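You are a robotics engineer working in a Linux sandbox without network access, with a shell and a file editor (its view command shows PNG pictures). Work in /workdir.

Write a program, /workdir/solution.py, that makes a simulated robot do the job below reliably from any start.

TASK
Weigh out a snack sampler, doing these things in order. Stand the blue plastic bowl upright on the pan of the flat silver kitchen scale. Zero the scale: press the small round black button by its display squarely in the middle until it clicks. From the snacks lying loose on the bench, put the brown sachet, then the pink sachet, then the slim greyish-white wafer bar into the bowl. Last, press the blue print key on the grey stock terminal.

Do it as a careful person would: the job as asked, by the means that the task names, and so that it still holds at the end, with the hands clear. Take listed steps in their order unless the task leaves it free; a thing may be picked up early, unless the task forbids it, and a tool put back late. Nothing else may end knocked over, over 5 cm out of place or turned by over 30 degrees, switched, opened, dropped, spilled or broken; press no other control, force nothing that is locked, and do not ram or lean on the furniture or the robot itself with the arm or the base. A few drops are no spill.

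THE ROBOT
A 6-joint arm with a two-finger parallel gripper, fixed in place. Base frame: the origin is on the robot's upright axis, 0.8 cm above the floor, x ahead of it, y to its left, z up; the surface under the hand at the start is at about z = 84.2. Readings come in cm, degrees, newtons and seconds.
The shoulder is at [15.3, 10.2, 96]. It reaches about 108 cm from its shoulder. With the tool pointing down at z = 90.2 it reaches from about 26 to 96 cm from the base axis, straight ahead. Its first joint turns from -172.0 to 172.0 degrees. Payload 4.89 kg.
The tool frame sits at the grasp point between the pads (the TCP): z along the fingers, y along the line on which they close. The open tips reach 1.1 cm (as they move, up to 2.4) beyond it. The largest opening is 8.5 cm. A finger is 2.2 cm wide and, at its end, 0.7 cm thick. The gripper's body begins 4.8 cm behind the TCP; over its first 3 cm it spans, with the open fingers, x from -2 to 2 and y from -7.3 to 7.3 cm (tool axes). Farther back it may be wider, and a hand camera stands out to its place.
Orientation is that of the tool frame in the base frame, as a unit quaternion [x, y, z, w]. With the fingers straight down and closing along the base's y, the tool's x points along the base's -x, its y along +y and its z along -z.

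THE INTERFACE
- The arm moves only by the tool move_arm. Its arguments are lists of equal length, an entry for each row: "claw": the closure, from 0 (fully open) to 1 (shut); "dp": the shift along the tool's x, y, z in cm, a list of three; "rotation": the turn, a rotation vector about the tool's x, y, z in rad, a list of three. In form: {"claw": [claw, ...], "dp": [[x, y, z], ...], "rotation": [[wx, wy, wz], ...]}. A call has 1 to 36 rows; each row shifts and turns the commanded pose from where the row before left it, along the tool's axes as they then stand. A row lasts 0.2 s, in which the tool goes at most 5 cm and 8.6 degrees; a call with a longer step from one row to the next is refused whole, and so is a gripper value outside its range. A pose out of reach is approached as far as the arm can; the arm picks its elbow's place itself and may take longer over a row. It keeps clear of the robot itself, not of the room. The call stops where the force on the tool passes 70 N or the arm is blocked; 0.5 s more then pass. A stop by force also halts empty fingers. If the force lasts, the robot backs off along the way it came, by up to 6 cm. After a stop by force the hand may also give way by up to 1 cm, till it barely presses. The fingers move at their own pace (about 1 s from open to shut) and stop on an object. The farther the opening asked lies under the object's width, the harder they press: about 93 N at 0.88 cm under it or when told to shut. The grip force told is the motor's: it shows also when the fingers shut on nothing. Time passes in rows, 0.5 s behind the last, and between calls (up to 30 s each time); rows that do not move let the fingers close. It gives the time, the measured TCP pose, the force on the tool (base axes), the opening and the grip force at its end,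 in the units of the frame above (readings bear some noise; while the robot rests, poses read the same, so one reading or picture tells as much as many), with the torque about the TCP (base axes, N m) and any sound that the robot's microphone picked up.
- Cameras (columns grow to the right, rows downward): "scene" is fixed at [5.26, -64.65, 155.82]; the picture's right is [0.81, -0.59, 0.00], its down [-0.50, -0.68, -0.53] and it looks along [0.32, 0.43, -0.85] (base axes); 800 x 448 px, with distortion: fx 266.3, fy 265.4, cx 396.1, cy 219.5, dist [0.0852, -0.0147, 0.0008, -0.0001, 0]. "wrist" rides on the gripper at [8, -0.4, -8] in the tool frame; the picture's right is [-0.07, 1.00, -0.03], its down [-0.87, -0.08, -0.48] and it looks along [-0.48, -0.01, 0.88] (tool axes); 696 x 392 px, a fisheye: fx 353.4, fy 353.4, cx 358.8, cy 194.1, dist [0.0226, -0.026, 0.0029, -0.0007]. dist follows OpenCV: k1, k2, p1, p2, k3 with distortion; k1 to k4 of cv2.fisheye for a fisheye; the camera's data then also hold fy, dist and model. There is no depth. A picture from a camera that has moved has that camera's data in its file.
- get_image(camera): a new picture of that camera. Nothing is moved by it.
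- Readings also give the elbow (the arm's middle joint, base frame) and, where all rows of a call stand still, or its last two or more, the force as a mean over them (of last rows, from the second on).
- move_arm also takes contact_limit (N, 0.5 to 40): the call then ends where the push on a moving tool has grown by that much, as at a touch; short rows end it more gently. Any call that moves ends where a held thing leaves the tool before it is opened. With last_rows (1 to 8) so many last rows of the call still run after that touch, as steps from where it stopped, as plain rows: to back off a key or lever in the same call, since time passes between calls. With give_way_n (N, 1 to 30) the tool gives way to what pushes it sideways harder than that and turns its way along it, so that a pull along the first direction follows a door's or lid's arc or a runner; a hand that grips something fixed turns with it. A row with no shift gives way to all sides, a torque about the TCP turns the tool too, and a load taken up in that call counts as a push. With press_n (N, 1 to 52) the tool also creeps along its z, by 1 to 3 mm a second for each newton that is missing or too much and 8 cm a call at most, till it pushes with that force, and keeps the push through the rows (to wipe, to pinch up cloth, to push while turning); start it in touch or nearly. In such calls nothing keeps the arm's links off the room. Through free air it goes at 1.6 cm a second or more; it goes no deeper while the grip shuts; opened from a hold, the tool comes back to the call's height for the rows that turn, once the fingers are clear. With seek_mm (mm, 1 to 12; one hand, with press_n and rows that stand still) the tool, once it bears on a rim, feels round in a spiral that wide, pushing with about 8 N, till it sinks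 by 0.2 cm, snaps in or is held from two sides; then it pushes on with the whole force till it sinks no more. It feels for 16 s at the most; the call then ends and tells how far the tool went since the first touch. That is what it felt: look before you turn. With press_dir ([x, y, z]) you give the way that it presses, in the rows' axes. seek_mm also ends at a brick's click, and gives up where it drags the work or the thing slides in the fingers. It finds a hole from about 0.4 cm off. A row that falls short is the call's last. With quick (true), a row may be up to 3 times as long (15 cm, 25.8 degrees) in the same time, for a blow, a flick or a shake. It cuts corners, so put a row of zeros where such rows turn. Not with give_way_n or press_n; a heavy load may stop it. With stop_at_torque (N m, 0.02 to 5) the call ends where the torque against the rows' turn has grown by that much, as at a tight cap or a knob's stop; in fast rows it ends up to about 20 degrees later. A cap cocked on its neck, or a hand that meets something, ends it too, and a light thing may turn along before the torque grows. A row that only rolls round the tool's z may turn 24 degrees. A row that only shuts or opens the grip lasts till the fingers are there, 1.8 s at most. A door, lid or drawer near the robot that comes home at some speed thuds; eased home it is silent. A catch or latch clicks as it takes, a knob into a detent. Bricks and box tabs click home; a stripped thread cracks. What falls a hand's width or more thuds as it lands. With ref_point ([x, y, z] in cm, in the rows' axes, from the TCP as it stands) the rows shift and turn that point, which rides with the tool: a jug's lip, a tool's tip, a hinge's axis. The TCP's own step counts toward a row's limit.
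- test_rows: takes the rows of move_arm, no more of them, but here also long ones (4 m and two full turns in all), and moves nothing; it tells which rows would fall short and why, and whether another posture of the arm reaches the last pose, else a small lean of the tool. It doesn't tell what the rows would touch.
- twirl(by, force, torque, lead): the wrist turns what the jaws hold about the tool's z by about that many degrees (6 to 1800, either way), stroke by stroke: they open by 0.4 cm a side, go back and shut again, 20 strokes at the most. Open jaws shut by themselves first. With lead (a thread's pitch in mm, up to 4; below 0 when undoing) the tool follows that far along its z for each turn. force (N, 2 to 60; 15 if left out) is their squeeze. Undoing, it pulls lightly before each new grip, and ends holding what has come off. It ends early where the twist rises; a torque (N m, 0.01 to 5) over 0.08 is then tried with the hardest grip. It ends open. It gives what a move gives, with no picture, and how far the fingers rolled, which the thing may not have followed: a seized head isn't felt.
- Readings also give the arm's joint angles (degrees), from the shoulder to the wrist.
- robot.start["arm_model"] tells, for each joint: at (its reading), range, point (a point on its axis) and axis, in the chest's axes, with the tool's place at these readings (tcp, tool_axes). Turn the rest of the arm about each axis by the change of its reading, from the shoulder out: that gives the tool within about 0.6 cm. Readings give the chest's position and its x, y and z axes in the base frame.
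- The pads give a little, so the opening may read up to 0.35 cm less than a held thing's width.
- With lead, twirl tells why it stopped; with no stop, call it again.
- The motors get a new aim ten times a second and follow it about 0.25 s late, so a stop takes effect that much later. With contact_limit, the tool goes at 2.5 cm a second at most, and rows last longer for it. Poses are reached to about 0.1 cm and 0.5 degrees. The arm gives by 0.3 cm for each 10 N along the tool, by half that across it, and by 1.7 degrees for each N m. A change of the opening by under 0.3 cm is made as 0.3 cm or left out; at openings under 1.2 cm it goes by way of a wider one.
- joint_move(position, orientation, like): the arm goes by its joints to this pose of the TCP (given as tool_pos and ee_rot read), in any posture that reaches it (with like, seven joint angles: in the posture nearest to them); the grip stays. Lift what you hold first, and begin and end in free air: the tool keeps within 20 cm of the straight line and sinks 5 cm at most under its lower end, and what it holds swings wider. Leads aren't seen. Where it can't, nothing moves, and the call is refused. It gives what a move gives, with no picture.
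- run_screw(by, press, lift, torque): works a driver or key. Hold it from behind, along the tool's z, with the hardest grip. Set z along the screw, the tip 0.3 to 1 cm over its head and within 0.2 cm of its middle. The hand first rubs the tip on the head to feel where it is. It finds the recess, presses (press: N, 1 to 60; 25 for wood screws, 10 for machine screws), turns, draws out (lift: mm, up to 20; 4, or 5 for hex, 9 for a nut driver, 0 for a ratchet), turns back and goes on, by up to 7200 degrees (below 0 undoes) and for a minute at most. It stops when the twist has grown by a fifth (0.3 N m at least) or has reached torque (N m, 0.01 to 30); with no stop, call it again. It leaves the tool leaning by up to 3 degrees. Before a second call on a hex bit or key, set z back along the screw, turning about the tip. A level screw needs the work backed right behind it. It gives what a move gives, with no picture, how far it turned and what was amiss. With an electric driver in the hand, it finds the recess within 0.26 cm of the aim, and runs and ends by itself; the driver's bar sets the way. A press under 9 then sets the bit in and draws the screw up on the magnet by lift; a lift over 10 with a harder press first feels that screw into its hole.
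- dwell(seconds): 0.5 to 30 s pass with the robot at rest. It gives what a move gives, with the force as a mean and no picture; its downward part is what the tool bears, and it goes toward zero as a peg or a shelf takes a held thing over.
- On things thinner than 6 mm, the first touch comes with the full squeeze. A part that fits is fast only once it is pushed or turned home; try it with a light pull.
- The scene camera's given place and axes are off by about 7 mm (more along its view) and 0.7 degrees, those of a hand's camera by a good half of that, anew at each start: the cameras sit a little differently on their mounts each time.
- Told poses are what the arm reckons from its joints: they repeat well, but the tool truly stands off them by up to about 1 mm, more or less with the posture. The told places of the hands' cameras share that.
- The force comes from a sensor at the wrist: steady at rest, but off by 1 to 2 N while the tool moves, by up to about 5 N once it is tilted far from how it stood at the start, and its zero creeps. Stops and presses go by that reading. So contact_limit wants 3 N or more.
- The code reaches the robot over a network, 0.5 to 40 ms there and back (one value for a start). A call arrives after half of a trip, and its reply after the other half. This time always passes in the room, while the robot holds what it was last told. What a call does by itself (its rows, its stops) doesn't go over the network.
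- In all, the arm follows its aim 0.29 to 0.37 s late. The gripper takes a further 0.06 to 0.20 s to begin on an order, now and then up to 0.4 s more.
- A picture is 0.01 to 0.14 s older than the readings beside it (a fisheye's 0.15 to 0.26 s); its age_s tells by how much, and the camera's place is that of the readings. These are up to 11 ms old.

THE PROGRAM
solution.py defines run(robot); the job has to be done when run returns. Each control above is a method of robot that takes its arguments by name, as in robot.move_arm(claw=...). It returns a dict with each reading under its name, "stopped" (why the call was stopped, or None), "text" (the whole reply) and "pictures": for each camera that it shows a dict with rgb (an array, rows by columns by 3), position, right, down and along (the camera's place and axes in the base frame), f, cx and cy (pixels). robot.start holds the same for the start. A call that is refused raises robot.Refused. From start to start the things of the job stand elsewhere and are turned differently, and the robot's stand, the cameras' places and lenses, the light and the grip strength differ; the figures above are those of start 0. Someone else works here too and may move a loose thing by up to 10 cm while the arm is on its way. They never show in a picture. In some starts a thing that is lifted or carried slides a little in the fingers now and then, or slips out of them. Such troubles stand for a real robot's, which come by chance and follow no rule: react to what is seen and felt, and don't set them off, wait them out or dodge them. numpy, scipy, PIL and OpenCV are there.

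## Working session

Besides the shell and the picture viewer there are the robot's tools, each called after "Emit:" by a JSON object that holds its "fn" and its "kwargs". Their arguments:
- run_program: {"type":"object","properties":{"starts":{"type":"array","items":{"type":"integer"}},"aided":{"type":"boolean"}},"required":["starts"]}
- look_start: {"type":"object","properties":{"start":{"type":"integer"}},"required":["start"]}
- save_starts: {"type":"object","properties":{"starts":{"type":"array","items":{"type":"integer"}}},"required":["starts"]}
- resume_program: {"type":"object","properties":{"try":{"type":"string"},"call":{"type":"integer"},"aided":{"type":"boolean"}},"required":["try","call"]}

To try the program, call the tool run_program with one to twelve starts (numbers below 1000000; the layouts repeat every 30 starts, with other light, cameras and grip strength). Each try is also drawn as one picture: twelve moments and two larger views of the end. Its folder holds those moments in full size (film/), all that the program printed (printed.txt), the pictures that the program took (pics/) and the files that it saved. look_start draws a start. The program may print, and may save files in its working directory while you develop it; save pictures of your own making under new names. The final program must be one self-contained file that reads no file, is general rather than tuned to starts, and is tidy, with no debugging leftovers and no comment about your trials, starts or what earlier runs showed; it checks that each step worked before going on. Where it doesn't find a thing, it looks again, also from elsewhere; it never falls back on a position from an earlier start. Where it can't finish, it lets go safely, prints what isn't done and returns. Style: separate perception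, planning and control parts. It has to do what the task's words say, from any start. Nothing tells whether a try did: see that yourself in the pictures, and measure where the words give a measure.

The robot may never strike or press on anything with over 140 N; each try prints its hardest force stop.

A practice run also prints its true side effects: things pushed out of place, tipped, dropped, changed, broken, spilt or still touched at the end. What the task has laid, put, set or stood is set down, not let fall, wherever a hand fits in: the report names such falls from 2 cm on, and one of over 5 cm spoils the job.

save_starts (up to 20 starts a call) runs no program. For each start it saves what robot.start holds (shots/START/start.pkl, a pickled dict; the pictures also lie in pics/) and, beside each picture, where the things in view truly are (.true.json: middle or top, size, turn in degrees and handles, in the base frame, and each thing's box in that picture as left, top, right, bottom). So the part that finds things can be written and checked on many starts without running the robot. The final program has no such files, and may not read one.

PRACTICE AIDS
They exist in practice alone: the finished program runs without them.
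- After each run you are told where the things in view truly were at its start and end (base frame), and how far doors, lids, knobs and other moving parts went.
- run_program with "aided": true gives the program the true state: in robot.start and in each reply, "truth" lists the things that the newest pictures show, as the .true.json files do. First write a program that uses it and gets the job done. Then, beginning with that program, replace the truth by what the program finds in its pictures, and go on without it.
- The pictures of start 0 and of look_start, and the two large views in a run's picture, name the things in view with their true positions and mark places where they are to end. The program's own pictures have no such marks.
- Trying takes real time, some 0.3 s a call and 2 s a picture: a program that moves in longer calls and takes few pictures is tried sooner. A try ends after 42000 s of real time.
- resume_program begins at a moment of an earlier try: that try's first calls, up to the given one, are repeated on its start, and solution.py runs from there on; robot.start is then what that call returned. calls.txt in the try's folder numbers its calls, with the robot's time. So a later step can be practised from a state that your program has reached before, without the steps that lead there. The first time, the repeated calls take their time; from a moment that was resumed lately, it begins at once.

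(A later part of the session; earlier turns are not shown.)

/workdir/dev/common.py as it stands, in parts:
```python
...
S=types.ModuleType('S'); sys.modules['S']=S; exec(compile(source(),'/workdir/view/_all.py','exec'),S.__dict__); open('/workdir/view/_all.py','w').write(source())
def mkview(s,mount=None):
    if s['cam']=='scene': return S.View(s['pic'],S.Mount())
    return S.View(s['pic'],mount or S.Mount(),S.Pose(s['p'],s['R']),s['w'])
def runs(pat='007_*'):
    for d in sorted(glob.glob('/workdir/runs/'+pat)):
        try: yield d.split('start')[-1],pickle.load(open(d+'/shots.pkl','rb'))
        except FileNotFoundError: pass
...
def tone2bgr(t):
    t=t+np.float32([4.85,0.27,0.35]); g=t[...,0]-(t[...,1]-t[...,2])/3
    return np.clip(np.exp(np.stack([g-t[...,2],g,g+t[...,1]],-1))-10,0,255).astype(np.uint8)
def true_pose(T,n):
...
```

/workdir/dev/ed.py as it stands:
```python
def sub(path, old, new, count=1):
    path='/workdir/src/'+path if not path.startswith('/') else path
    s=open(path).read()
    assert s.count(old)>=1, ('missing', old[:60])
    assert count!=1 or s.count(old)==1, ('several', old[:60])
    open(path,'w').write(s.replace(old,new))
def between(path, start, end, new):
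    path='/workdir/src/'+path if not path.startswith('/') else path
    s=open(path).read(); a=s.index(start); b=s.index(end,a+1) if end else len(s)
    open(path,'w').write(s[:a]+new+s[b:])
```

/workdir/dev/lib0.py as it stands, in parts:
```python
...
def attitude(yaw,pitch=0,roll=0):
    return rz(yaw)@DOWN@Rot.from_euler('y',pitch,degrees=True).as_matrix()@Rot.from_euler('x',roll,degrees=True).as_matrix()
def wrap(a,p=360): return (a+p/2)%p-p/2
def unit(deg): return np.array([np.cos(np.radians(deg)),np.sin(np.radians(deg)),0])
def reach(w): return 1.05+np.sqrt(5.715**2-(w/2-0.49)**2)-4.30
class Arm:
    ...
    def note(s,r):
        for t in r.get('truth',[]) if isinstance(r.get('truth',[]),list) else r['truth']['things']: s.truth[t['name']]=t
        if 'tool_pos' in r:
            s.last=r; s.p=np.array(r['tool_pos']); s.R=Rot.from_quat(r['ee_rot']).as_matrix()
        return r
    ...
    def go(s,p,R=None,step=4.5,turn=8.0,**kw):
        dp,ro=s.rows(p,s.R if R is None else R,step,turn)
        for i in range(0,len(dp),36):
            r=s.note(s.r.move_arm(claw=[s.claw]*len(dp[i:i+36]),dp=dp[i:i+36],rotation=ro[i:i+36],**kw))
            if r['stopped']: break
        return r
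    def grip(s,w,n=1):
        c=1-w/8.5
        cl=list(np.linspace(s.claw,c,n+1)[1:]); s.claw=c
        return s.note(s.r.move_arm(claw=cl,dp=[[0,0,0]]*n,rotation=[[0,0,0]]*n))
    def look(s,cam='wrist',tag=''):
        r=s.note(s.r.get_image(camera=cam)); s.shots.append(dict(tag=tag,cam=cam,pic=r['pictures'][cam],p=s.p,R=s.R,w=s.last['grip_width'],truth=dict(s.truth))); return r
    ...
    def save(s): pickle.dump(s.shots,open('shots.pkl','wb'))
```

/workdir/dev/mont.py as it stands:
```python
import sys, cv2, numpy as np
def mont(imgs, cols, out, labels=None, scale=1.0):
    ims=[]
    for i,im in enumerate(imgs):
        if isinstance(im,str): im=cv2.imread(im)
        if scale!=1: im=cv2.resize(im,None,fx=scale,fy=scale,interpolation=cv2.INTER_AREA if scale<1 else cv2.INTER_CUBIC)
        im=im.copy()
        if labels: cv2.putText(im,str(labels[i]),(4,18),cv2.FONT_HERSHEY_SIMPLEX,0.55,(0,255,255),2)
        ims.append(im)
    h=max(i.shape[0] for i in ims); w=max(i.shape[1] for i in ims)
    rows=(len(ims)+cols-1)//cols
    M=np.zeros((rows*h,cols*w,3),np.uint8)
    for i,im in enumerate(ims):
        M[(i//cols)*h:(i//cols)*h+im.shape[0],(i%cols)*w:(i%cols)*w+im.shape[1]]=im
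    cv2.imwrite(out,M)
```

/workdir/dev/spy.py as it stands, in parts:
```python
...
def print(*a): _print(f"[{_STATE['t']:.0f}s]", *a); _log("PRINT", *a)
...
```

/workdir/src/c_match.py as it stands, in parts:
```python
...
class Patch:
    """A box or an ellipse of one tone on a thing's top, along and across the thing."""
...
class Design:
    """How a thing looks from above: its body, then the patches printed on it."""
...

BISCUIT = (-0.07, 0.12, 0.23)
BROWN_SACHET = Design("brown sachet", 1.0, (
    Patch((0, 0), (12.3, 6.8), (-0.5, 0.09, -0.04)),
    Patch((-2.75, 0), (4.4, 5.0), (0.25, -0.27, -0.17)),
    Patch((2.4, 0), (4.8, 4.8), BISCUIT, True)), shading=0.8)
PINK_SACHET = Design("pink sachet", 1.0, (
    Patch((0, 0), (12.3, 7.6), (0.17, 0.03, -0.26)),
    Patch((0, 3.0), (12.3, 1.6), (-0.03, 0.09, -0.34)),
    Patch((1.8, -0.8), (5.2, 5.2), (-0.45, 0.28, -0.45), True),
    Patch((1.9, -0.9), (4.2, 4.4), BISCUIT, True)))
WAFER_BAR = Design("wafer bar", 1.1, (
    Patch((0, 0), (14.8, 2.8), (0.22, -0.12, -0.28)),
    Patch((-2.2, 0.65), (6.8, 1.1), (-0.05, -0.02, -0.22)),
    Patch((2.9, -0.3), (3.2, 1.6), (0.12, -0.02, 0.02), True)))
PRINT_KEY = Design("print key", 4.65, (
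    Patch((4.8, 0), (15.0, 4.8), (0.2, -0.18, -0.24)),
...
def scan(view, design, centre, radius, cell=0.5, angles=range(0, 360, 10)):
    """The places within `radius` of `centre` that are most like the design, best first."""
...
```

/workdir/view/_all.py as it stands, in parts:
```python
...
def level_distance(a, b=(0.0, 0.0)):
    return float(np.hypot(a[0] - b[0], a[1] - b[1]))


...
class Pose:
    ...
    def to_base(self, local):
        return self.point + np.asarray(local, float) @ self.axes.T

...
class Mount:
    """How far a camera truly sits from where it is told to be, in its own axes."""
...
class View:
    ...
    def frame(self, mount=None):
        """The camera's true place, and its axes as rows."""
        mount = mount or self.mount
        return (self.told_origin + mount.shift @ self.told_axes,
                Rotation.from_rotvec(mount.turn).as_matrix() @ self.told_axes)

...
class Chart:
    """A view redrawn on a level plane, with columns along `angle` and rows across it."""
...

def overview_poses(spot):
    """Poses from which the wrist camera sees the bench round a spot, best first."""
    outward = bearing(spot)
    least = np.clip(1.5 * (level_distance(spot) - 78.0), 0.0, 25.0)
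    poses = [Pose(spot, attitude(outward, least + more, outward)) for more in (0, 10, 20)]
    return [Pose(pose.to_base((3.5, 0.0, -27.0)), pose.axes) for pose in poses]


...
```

View /workdir/view/a.png

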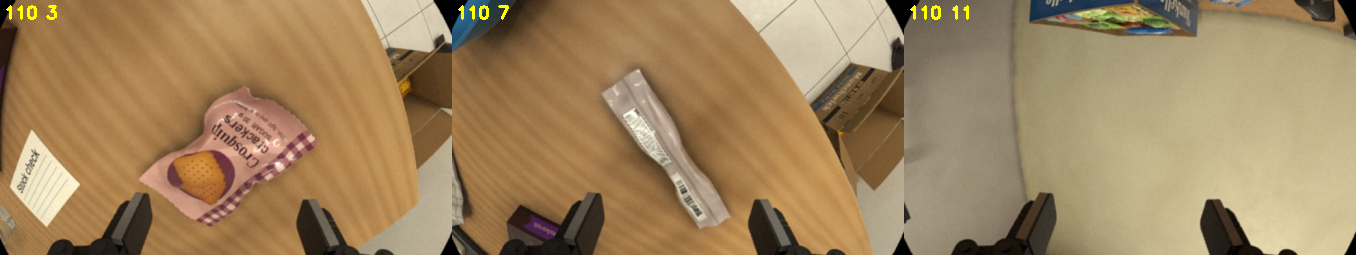

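```bash
cd /workdir && cat > dev/e9.py <<'E'
TESTS=(('sugar cracker sachet',7.6,2.4),('cocoa biscuit sachet',6.8,2.2),('coconut wafer bar',2.8,1.2))
def pose(t):
    if 'yaw' in t: return np.array(t['centre']),t['yaw']+90
    c=np.array(t['corners']); e=max([c[1]-c[0]+c[2]-c[3],c[2]-c[1]+c[3]-c[0]],key=np.linalg.norm); return np.array(t['centre']),np.degrees(np.arctan2(e[1],e[0]))
def run(robot):
    a=Arm(robot); T=a.truth; z0=T['plastic bowl']['foot_top_z'][0]; home=(a.p.copy(),a.R.copy())
    for N,W0,w in TESTS:
        wo=min(8.5,W0+2); a.grip(wo)
        for h in (24,4,4):
            c,yaw=pose(T[N]); c[2]=z0; az=np.degrees(np.arctan2(c[1],c[0])); yaw=az+wrap(yaw-az,180); R=attitude(yaw); g=c+(3.3 if W0>3 else 4)*unit(yaw)
            a.go(g+[0,0,h],R); a.look()
        a.go(g+[0,0,reach(wo)+0.02],R,step=1)
        ws=np.linspace(wo,w,int((wo-w)/0.35)+1); z=np.array([reach(x) for x in ws])
        a.claw=1-w/8.5; a.note(robot.move_arm(claw=list(1-ws[1:]/8.5),dp=[[0,0,-d] for d in np.diff(z)],rotation=[[0,0,0]]*(len(ws)-1)))
        tilt=lambda d: Rot.from_rotvec(np.radians(d)*unit(yaw-90)).as_matrix()@R
        a.go(c+[0,0,8],tilt(20),step=1,turn=4); a.go(c-3*unit(yaw)+[0,0,12],tilt(50),step=1,turn=4)
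        a.go(c+4*unit(yaw)+[0,0,13],tilt(60),step=1,turn=4); a.look()
        a.go(c+3*unit(yaw)+[0,0,9.5],step=1); a.go(c-4*unit(yaw)+[0,0,7],step=1); a.grip(8.5); a.go(a.p-5*unit(yaw)+[0,0,2]); a.go(a.p+[0,0,16])
        a.go(c+[0,0,28],attitude(az)); a.look(); c=np.array(T[N]['centre']); c[2]=z0
        a.go(c+[0,0,28]-3.5*unit(az),attitude(az)); a.note(robot.dwell(seconds=0.5)); a.look(tag='far '+N)
        a.go(c+[0,0,7],attitude(az)); a.note(robot.dwell(seconds=0.5)); a.look(tag='near '+N); a.go(c+[0,0,24])
    a.go(*home); a.look(); a.save()
E
cat dev/lib0.py dev/e9.py > solution.py
```

```text
(no output)
```

Emit:
{"fn": "run_program", "kwargs": {"starts": [110,113], "aided": true}}

```text
start 110: the program ran to its end; ended at 124 s after 83 calls; force stops 0; side effects: none; picture: runs/020_start110/film.png
truly, at the start (base frame, cm): plastic bowl middle [51.2, -8.6, 88.3], turned 7.0 degrees; kitchen scale pan top [44.7, -35.2, 87.0], turned -128.0 degrees; kitchen scale tare button middle [33.1, -33.2, 87.2], slid to -0.0 (shut 0.0, open 0.2); cocoa biscuit sachet middle [17.6, -54.0, 86.1], turned -65.0 degrees; sugar cracker sachet middle [78.5, 15.4, 86.1], turned -33.0 degrees; coconut wafer bar middle [63.3, 2.3, 86.1], turned -146.0 degrees; print key middle [82.3, -40.7, 89.6], slid to -0.0 (shut 0.0, open 0.3); checked cloth middle [71.1, -31.7, 87.3], its own corners [[77.6, -40.1, 85.5], [66.0, -40.6, 85.6], [61.8, -22.9, 85.5], [82.5, -32.4, 89.7]], 36% lying open; kitchen scale middle [43.3, -34.1, 86.1], turned -128.0 degrees; vanilla wafer box middle [85.3, -10.6, 86.8], turned -109.0 degrees; save key middle [85.4, -37.1, 89.6], slid to -0.0 (shut 0.0, open 0.3)
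truly, at the end (base frame, cm): plastic bowl middle [51.2, -8.6, 88.3], turned 7.0 degrees; kitchen scale pan top [44.7, -35.2, 87.0], turned -128.0 degrees; kitchen scale tare button middle [33.1, -33.2, 87.2], slid to -0.0 (shut 0.0, open 0.2); cocoa biscuit sachet middle [20.9, -51.5, 86.3]; sugar cracker sachet middle [75.0, 9.9, 86.2]; coconut wafer bar middle [61.5, 4.7, 86.0]; print key middle [82.3, -40.7, 89.6], slid to -0.0 (shut 0.0, open 0.3); checked cloth middle [71.1, -31.7, 87.3], its own corners [[77.6, -40.1, 85.5], [66.0, -40.6, 85.6], [61.8, -22.9, 85.5], [82.5, -32.4, 89.7]], 36% lying open; kitchen scale middle [43.3, -34.1, 86.1], turned -128.0 degrees; vanilla wafer box middle [85.3, -10.6, 86.8], turned -109.0 degrees; save key middle [85.4, -37.1, 89.6], slid to -0.0 (shut 0.0, open 0.3)
truly, parts that move: kitchen scale tare button slides from 0 (shut) to 2 (open) mm: -0 at the start, -0 to -0 on the way, -0 at the end; print key slides from 0 (shut) to 3 (open) mm: -0 at the start, -0 to -0 on the way, -0 at the end; save key slides from 0 (shut) to 3 (open) mm: -0 at the start, -0 to -0 on the way, -0 at the end; ink pad lid turns from 0 (shut) to 170 (open) degrees: -0 at the start, -0 to -0 on the way, -0 at the end; left bench cupboard door turns from 0 (shut) to 108 (open) degrees: 0 at the start, 0 to 0 on the way, 0 at the end; clear key slides from 0 (shut) to 3 (open) mm: -0 at the start, -0 to -0 on the way, -0 at the end; top bench drawer slides from 0 (shut) to 495 (open) mm: 0 at the start, 0 to 0 on the way, 0 at the end; scanner trigger slides from 0 (shut) to 4 (open) mm: -0 at the start, -0 to -0 on the way, -0 at the end

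start 113: the program ran to its end; ended at 175 s after 83 calls; force stops 0; side effects: none; picture: runs/020_start113/film.png
truly, at the start (base frame, cm): plastic bowl middle [40.6, -13.4, 87.1], turned 143.0 degrees; kitchen scale pan top [36.1, -37.8, 85.8], turned -131.0 degrees; kitchen scale tare button middle [24.6, -35.2, 85.9], slid to -0.0 (shut 0.0, open 0.2); cocoa biscuit sachet middle [3.8, -51.7, 84.9], turned -8.0 degrees; sugar cracker sachet middle [76.4, 3.9, 84.9], turned 33.0 degrees; coconut wafer bar middle [60.8, -3.1, 84.9], turned 58.0 degrees; print key middle [73.1, -44.2, 88.3], slid to -0.0 (shut 0.0, open 0.3); kitchen scale middle [34.7, -36.7, 84.9], turned -131.0 degrees; scanner trigger middle [39.6, -60.9, 87.3], slid to -0.0 (shut 0.0, open 0.4); barcode scanner middle [38.3, -59.3, 87.3], turned -164.0 degrees; checked cloth middle [62.2, -34.9, 86.0], its own corners [[68.5, -43.4, 84.3], [56.9, -43.5, 84.4], [53.2, -25.8, 84.3], [73.6, -35.9, 88.4]], 36% lying open
truly, at the end (base frame, cm): plastic bowl middle [40.6, -13.4, 87.1], turned 143.0 degrees; kitchen scale pan top [36.1, -37.8, 85.8], turned -131.0 degrees; kitchen scale tare button middle [24.6, -35.2, 85.9], slid to -0.0 (shut 0.0, open 0.2); cocoa biscuit sachet middle [3.4, -51.9, 84.8]; sugar cracker sachet middle [72.7, 9.7, 85.1]; coconut wafer bar middle [56.4, -3.0, 84.9]; print key middle [73.1, -44.2, 88.3], slid to -0.0 (shut 0.0, open 0.3); kitchen scale middle [34.7, -36.7, 84.9], turned -131.0 degrees; scanner trigger middle [39.6, -60.9, 87.3], slid to -0.0 (shut 0.0, open 0.4); barcode scanner middle [38.3, -59.3, 87.3], turned -164.0 degrees; checked cloth middle [62.2, -34.9, 86.0], its own corners [[68.5, -43.4, 84.3],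 [56.9, -43.5, 84.4], [53.2, -25.8, 84.3], [73.6, -35.9, 88.4]], 36% lying open
truly, parts that move: kitchen scale tare button slides from 0 (shut) to 2 (open) mm: -0 at the start, -0 to -0 on the way, -0 at the end; print key slides from 0 (shut) to 3 (open) mm: -0 at the start, -0 to -0 on the way, -0 at the end; scanner trigger slides from 0 (shut) to 4 (open) mm: -0 at the start, -0 to -0 on the way, -0 at the end; ink pad lid turns from 0 (shut) to 170 (open) degrees: -0 at the start, -0 to -0 on the way, -0 at the end; clear key slides from 0 (shut) to 3 (open) mm: -0 at the start, -0 to -0 on the way, -0 at the end; save key slides from 0 (shut) to 3 (open) mm: -0 at the start, -0 to -0 on the way, -0 at the end; top bench drawer slides from 0 (shut) to 495 (open) mm: 0 at the start, 0 to 0 on the way, 0 at the end; second bench drawer slides from 0 (shut) to 495 (open) mm: 0 at the start, 0 to 0 on the way, 0 at the end
```

```bash
cd /workdir/dev && python - <<'E'
from common import *
ims=[];lab=[]
for i,sh in runs('020_*'):
    for k,s in enumerate(sh):
        if s['tag'].startswith('near'): ims.append(cv2.cvtColor(s['pic']['rgb'],cv2.COLOR_RGB2BGR)); lab.append(f'{i} {k}')
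mont(ims,3,'/workdir/view/a.png',lab,0.65)
E
```

```text
(no output)
```

View /workdir/view/a.png

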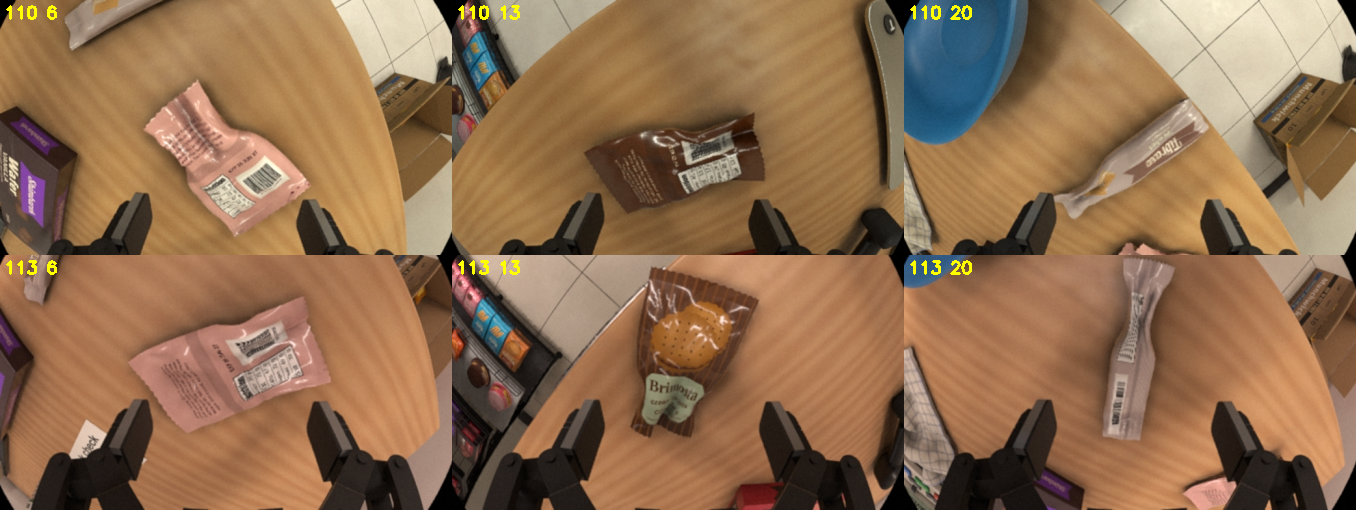

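```bash
cd /workdir/dev && cat > t_back.py <<'E'
from common import *
ims=[];lab=[]
for pat,k,n,flip in (('020_start110',6,'pink',0),('020_start113',6,'pink',0),('020_start110',13,'brown',0),('020_start113',20,'bar',0),('019_start110',7,'bar',0)):
    sh=next(runs(pat))[1]
    for kk in (k-1,k):
        s=sh[kk]; v=mkview(s); c,a=true_pose(s['truth'],n)
        ch=S.Chart(v,c+[0,0,0.3],(9,5.5),0.05,a); im=tone2bgr(ch.tone)
        for x in range(-8,9,2):
            for y in range(-4,5,2): cv2.circle(im,(180+20*x,110+20*y),1 if x or y else 3,(0,255,0),-1)
        ims.append(im); lab.append(f'{n} {kk}')
        W=dict(pink=2.2,brown=1.8,bar=0.7)[n]
        print(n,kk,[np.round(ch.tone[(abs(ch.along-x)<1.3)&(abs(ch.across)<W)].mean(0),2) for x in (-2.8,2.8)], np.round(np.median(ch.tone[(abs(ch.along)<5.5)&(abs(ch.across)<W*1.3)],0),2))
mont(ims,4,'/workdir/view/a.png',lab,1.0)
E
python t_back.py
```

```text
pink 5 [array([ 0.14,  0.03, -0.32], dtype=float32), array([ 0.34, -0.2 , -0.34], dtype=float32)] [ 0.29 -0.   -0.32]
pink 6 [array([ 0.14,  0.03, -0.29], dtype=float32), array([ 0.31, -0.19, -0.31], dtype=float32)] [ 0.22  0.02 -0.29]
pink 5 [array([ 0.07,  0.01, -0.24], dtype=float32), array([ 0.19, -0.19, -0.28], dtype=float32)] [ 0.15 -0.01 -0.25]
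pink 6 [array([ 0.  ,  0.01, -0.22], dtype=float32), array([ 0.18, -0.19, -0.26], dtype=float32)] [ 0.11 -0.   -0.23]
brown 12 [array([-0.42,  0.09, -0.09], dtype=float32), array([ 0.17, -0.19, -0.33], dtype=float32)] [-0.38  0.05 -0.14]
brown 13 [array([-0.54,  0.07, -0.11], dtype=float32), array([-0.03, -0.17, -0.3 ], dtype=float32)] [-0.59  0.05 -0.15]
bar 19 [array([ 0.12, -0.19, -0.27], dtype=float32), array([ 0.11, -0.18, -0.27], dtype=float32)] [ 0.16 -0.17 -0.27]
bar 20 [array([-0.09, -0.19, -0.24], dtype=float32), array([ 0.03, -0.19, -0.25], dtype=float32)] [ 0.05 -0.17 -0.25]
bar 6 [array([ 0.44, -0.21, -0.35], dtype=float32), array([ 0.31, -0.19, -0.34], dtype=float32)] [ 0.37 -0.18 -0.34]
bar 7 [array([ 0.43, -0.21, -0.34], dtype=float32), array([ 0.24, -0.19, -0.32], dtype=float32)] [ 0.31 -0.17 -0.32]
```

View /workdir/view/a.png

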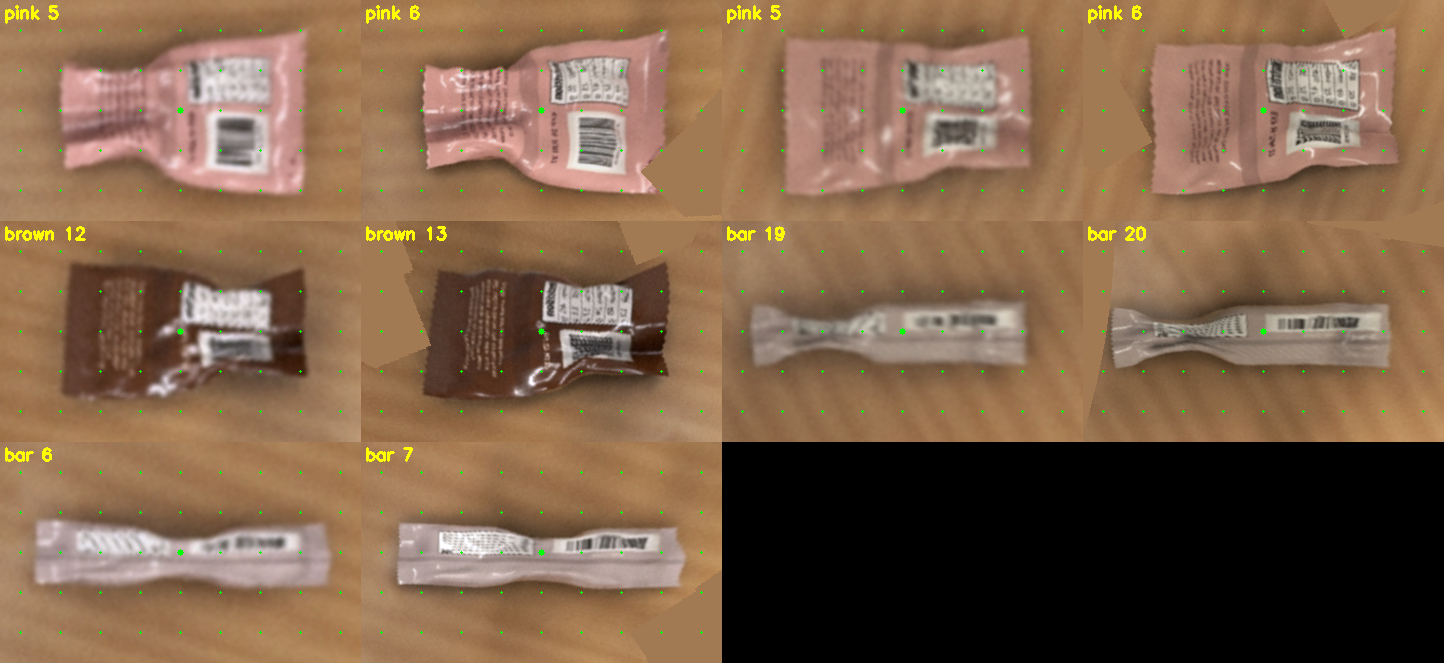

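```bash
cd /workdir/dev && cat > /tmp/p4.py <<'E'
from ed import *
sub('c_match.py','''PRINT_KEY = Design(''','''BROWN_BACK = replace(BROWN_SACHET, patches=(BROWN_SACHET.body, Patch((2.5, 0), (4.2, 4.6), LABEL)))
PINK_BACK = replace(PINK_SACHET, patches=(PINK_SACHET.body, Patch((2.6, 0), (4.2, 5.2), LABEL)))
BAR_BACK = replace(WAFER_BAR, patches=(WAFER_BAR.body, Patch((0.3, -0.55), (11.0, 0.9), LABEL)))
PRINT_KEY = Design(''')
sub('c_match.py','BISCUIT = (-0.07, 0.12, 0.23)','BISCUIT, LABEL = (-0.07, 0.12, 0.23), (0.25, -0.22, -0.3)')
E
PYTHONPATH=. python /tmp/p4.py; cat > t_var.py <<'E'
from common import *
from dataclasses import replace
D=dict(brown=(S.BROWN_SACHET,S.BROWN_BACK),pink=(S.PINK_SACHET,S.PINK_BACK),bar=(S.WAFER_BAR,S.BAR_BACK))
def variants(n): f,b=D[n]; return dict(front=f,back=b,front0=replace(f,margin=0.0),back0=replace(b,margin=0.0))
for pat in ('019_*','020_*'):
  for i,sh in runs(pat):
    for k,s in enumerate(sh):
        if s['tag'].startswith(('far','near')):
            n='pink' if 'sugar' in s['tag'] else 'bar' if 'bar' in s['tag'] else 'brown'
            c,a=true_pose(s['truth'],n); v=mkview(s)
            print(i,k,n,s['tag'][:4],*[f"{vn} {r.score:.2f}/{S.level_distance(r.point,c):.1f}" for vn,d in variants(n).items() for r in [S.scan(v,d,c+[0,0,.2],6,0.35)[0]]])
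from collections import defaultdict
F=defaultdict(list);Tr=defaultdict(list)
for i,sh in runs('01[56]_*'):
    for k,s in enumerate(sh):
        if 'overview' not in s['tag']: continue
        v=mkview(s,S.Mount(*s['mount'])); T=s['truth']; z0=T['kitchen scale pan']['top'][2]-1.8
        o,ax=v.frame(); c0=v.tool.to_base((-3.5,0,27)); c0[2]=z0+1
        for n in D:
            c,_=true_pose(T,n)
            for vn,d in variants(n).items():
                for r in S.scan(v,d,c0,20,0.35):
                    if S.level_distance(r.point,c)>8.5:
                        F[n,vn].append((round(r.score,2),i,k,min(T,key=lambda m:S.level_distance(T[m].get('centre',T[m].get('top')),r.point))[:14]))
                    elif S.level_distance(r.point,c)<1.5 and c[2]<z0+1.5: Tr[n,vn].append(r.score)
for key in F: print(key,'true',np.round(np.percentile(Tr[key] or [0],[0,50,100]),2),len(Tr[key]),'false',sorted(F[key])[::-1][:4])
E
time python t_var.py
```

```text
110 2 pink far  front 0.71/0.4 back 0.50/0.0 front0 0.69/0.4 back0 0.23/0.8
110 3 pink near front 0.62/0.4 back 0.42/0.5 front0 0.61/0.4 back0 0.21/0.4
110 6 bar far  front 0.31/5.5 back 0.79/0.0 front0 0.24/5.8 back0 0.51/0.3
110 7 bar near front 0.30/0.3 back 0.76/0.3 front0 0.19/5.7 back0 0.53/0.3
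110 10 brown far  front 0.00/6.0 back 0.00/6.0 front0 0.00/6.0 back0 0.00/6.0
110 11 brown near front 0.00/6.0 back 0.00/6.0 front0 0.00/6.0 back0 0.00/6.0
110 5 pink far  front 0.16/1.3 back 0.66/0.5 front0 0.11/3.2 back0 0.61/0.3
110 6 pink near front 0.13/2.8 back 0.58/0.0 front0 0.12/3.2 back0 0.56/0.0
110 12 brown far  front 0.36/0.4 back 0.70/0.0 front0 0.23/0.5 back0 0.62/0.4
110 13 brown near front 0.28/0.0 back 0.62/0.4 front0 0.25/3.3 back0 0.64/0.4
110 19 bar far  front 0.38/1.0 back 0.51/1.5 front0 0.30/2.8 back0 0.39/0.8
110 20 bar near front 0.41/0.3 back 0.45/0.3 front0 0.33/0.7 back0 0.34/0.8
113 5 pink far  front 0.17/0.3 back 0.77/0.3 front0 0.09/3.9 back0 0.69/0.0
113 6 pink near front 0.16/0.5 back 0.71/0.5 front0 0.07/3.5 back0 0.69/0.5
113 12 brown far  front 0.58/0.5 back 0.43/0.4 front0 0.51/0.5 back0 0.32/0.5
113 13 brown near front 0.50/0.5 back 0.38/0.4 front0 0.44/0.5 back0 0.27/5.7
113 19 bar far  front 0.36/4.6 back 0.75/1.1 front0 0.24/2.0 back0 0.57/0.8
113 20 bar near front 0.37/4.9 back 0.68/0.4 front0 0.29/1.6 back0 0.57/0.5
('brown', 'front') true [0.37 0.71 0.82] 16 false [(0.21, '105', 25, 'sugar cracker '), (0.19, '110', 14, 'checked cloth'), (0.18, '119', 29, 'cocoa biscuit '), (0.18, '112', 37, 'sugar cracker ')]
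('brown', 'back') true [0.52 0.65 0.72] 15 false [(0.27, '108', 23, 'barcode scanne'), (0.25, '108', 6, 'coconut wafer '), (0.24, '98', 11, 'coconut wafer '), (0.23, '101', 3, 'kitchen scale ')]
('brown', 'front0') true [0.37 0.74 0.85] 16 false [(0.42, '103', 37, 'clear key'), (0.37, '109', 38, 'clear key'), (0.33, '113', 40, 'clear key'), (0.32, '108', 23, 'kitchen scale ')]
('brown', 'back0') true [0.62 0.7  0.77] 14 false [(0.57, '108', 23, 'kitchen scale '), (0.49, '112', 29, 'kitchen scale '), (0.49, '103', 37, 'clear key'), (0.45, '110', 26, 'stock card')]
('pink', 'front') true [0.59 0.73 0.77] 14 false [(0.18, '110', 20, 'cocoa biscuit '), (0.16, '109', 32, 'coconut wafer '), (0.16, '108', 23, 'cocoa biscuit '), (0.15, '98', 19, 'cocoa biscuit ')]
('pink', 'back') true [0.4  0.46 0.52] 13 false [(0.55, '109', 26, 'stock card'), (0.53, '109', 32, 'stock card'), (0.52, '106', 32, 'stock card'), (0.52, '106', 26, 'stock card')]
('pink', 'front0') true [0.62 0.7  0.79] 14 false [(0.36, '108', 23, 'cocoa biscuit '), (0.36, '103', 19, 'cocoa biscuit '), (0.35, '108', 23, 'cocoa biscuit '), (0.35, '105', 19, 'cocoa biscuit ')]
('pink', 'back0') true [0. 0. 0.] 0 false [(0.55, '113', 22, 'cocoa biscuit '), (0.55, '108', 23, 'cocoa biscuit '), (0.55, '104', 19, 'cocoa biscuit '), (0.54, '105', 19, 'cocoa biscuit ')]
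('bar', 'front') true [0.44 0.69 0.86] 24 false [(0.39, '101', 11, 'sugar cracker '), (0.35, '101', 25, 'sugar cracker '), (0.31, '105', 25, 'sugar cracker '), (0.3, '109', 26, 'sugar cracker ')]
('bar', 'back') true [0.59 0.7  0.75] 22 false [(0.51, '110', 26, 'sugar cracker '), (0.42, '101', 11, 'sugar cracker '), (0.41, '112', 36, 'checked cloth'), (0.4, '112', 11, 'checked cloth')]
('bar', 'front0') true [0.31 0.56 0.72] 23 false [(0.33, '119', 43, 'checked cloth'), (0.33, '105', 37, 'checked cloth'), (0.33, '101', 11, 'sugar cracker '), (0.32, '101', 25, 'sugar cracker ')]
('bar', 'back0') true [0.29 0.33 0.36] 9 false [(0.59, '106', 26, 'sugar cracker '), (0.53, '106', 26, 'sugar cracker '), (0.5, '106', 26, 'sugar cracker '), (0.46, '106', 26, 'sugar cracker ')]
real	2m17.644s
user	2m15.708s
sys	0m0.377s
```

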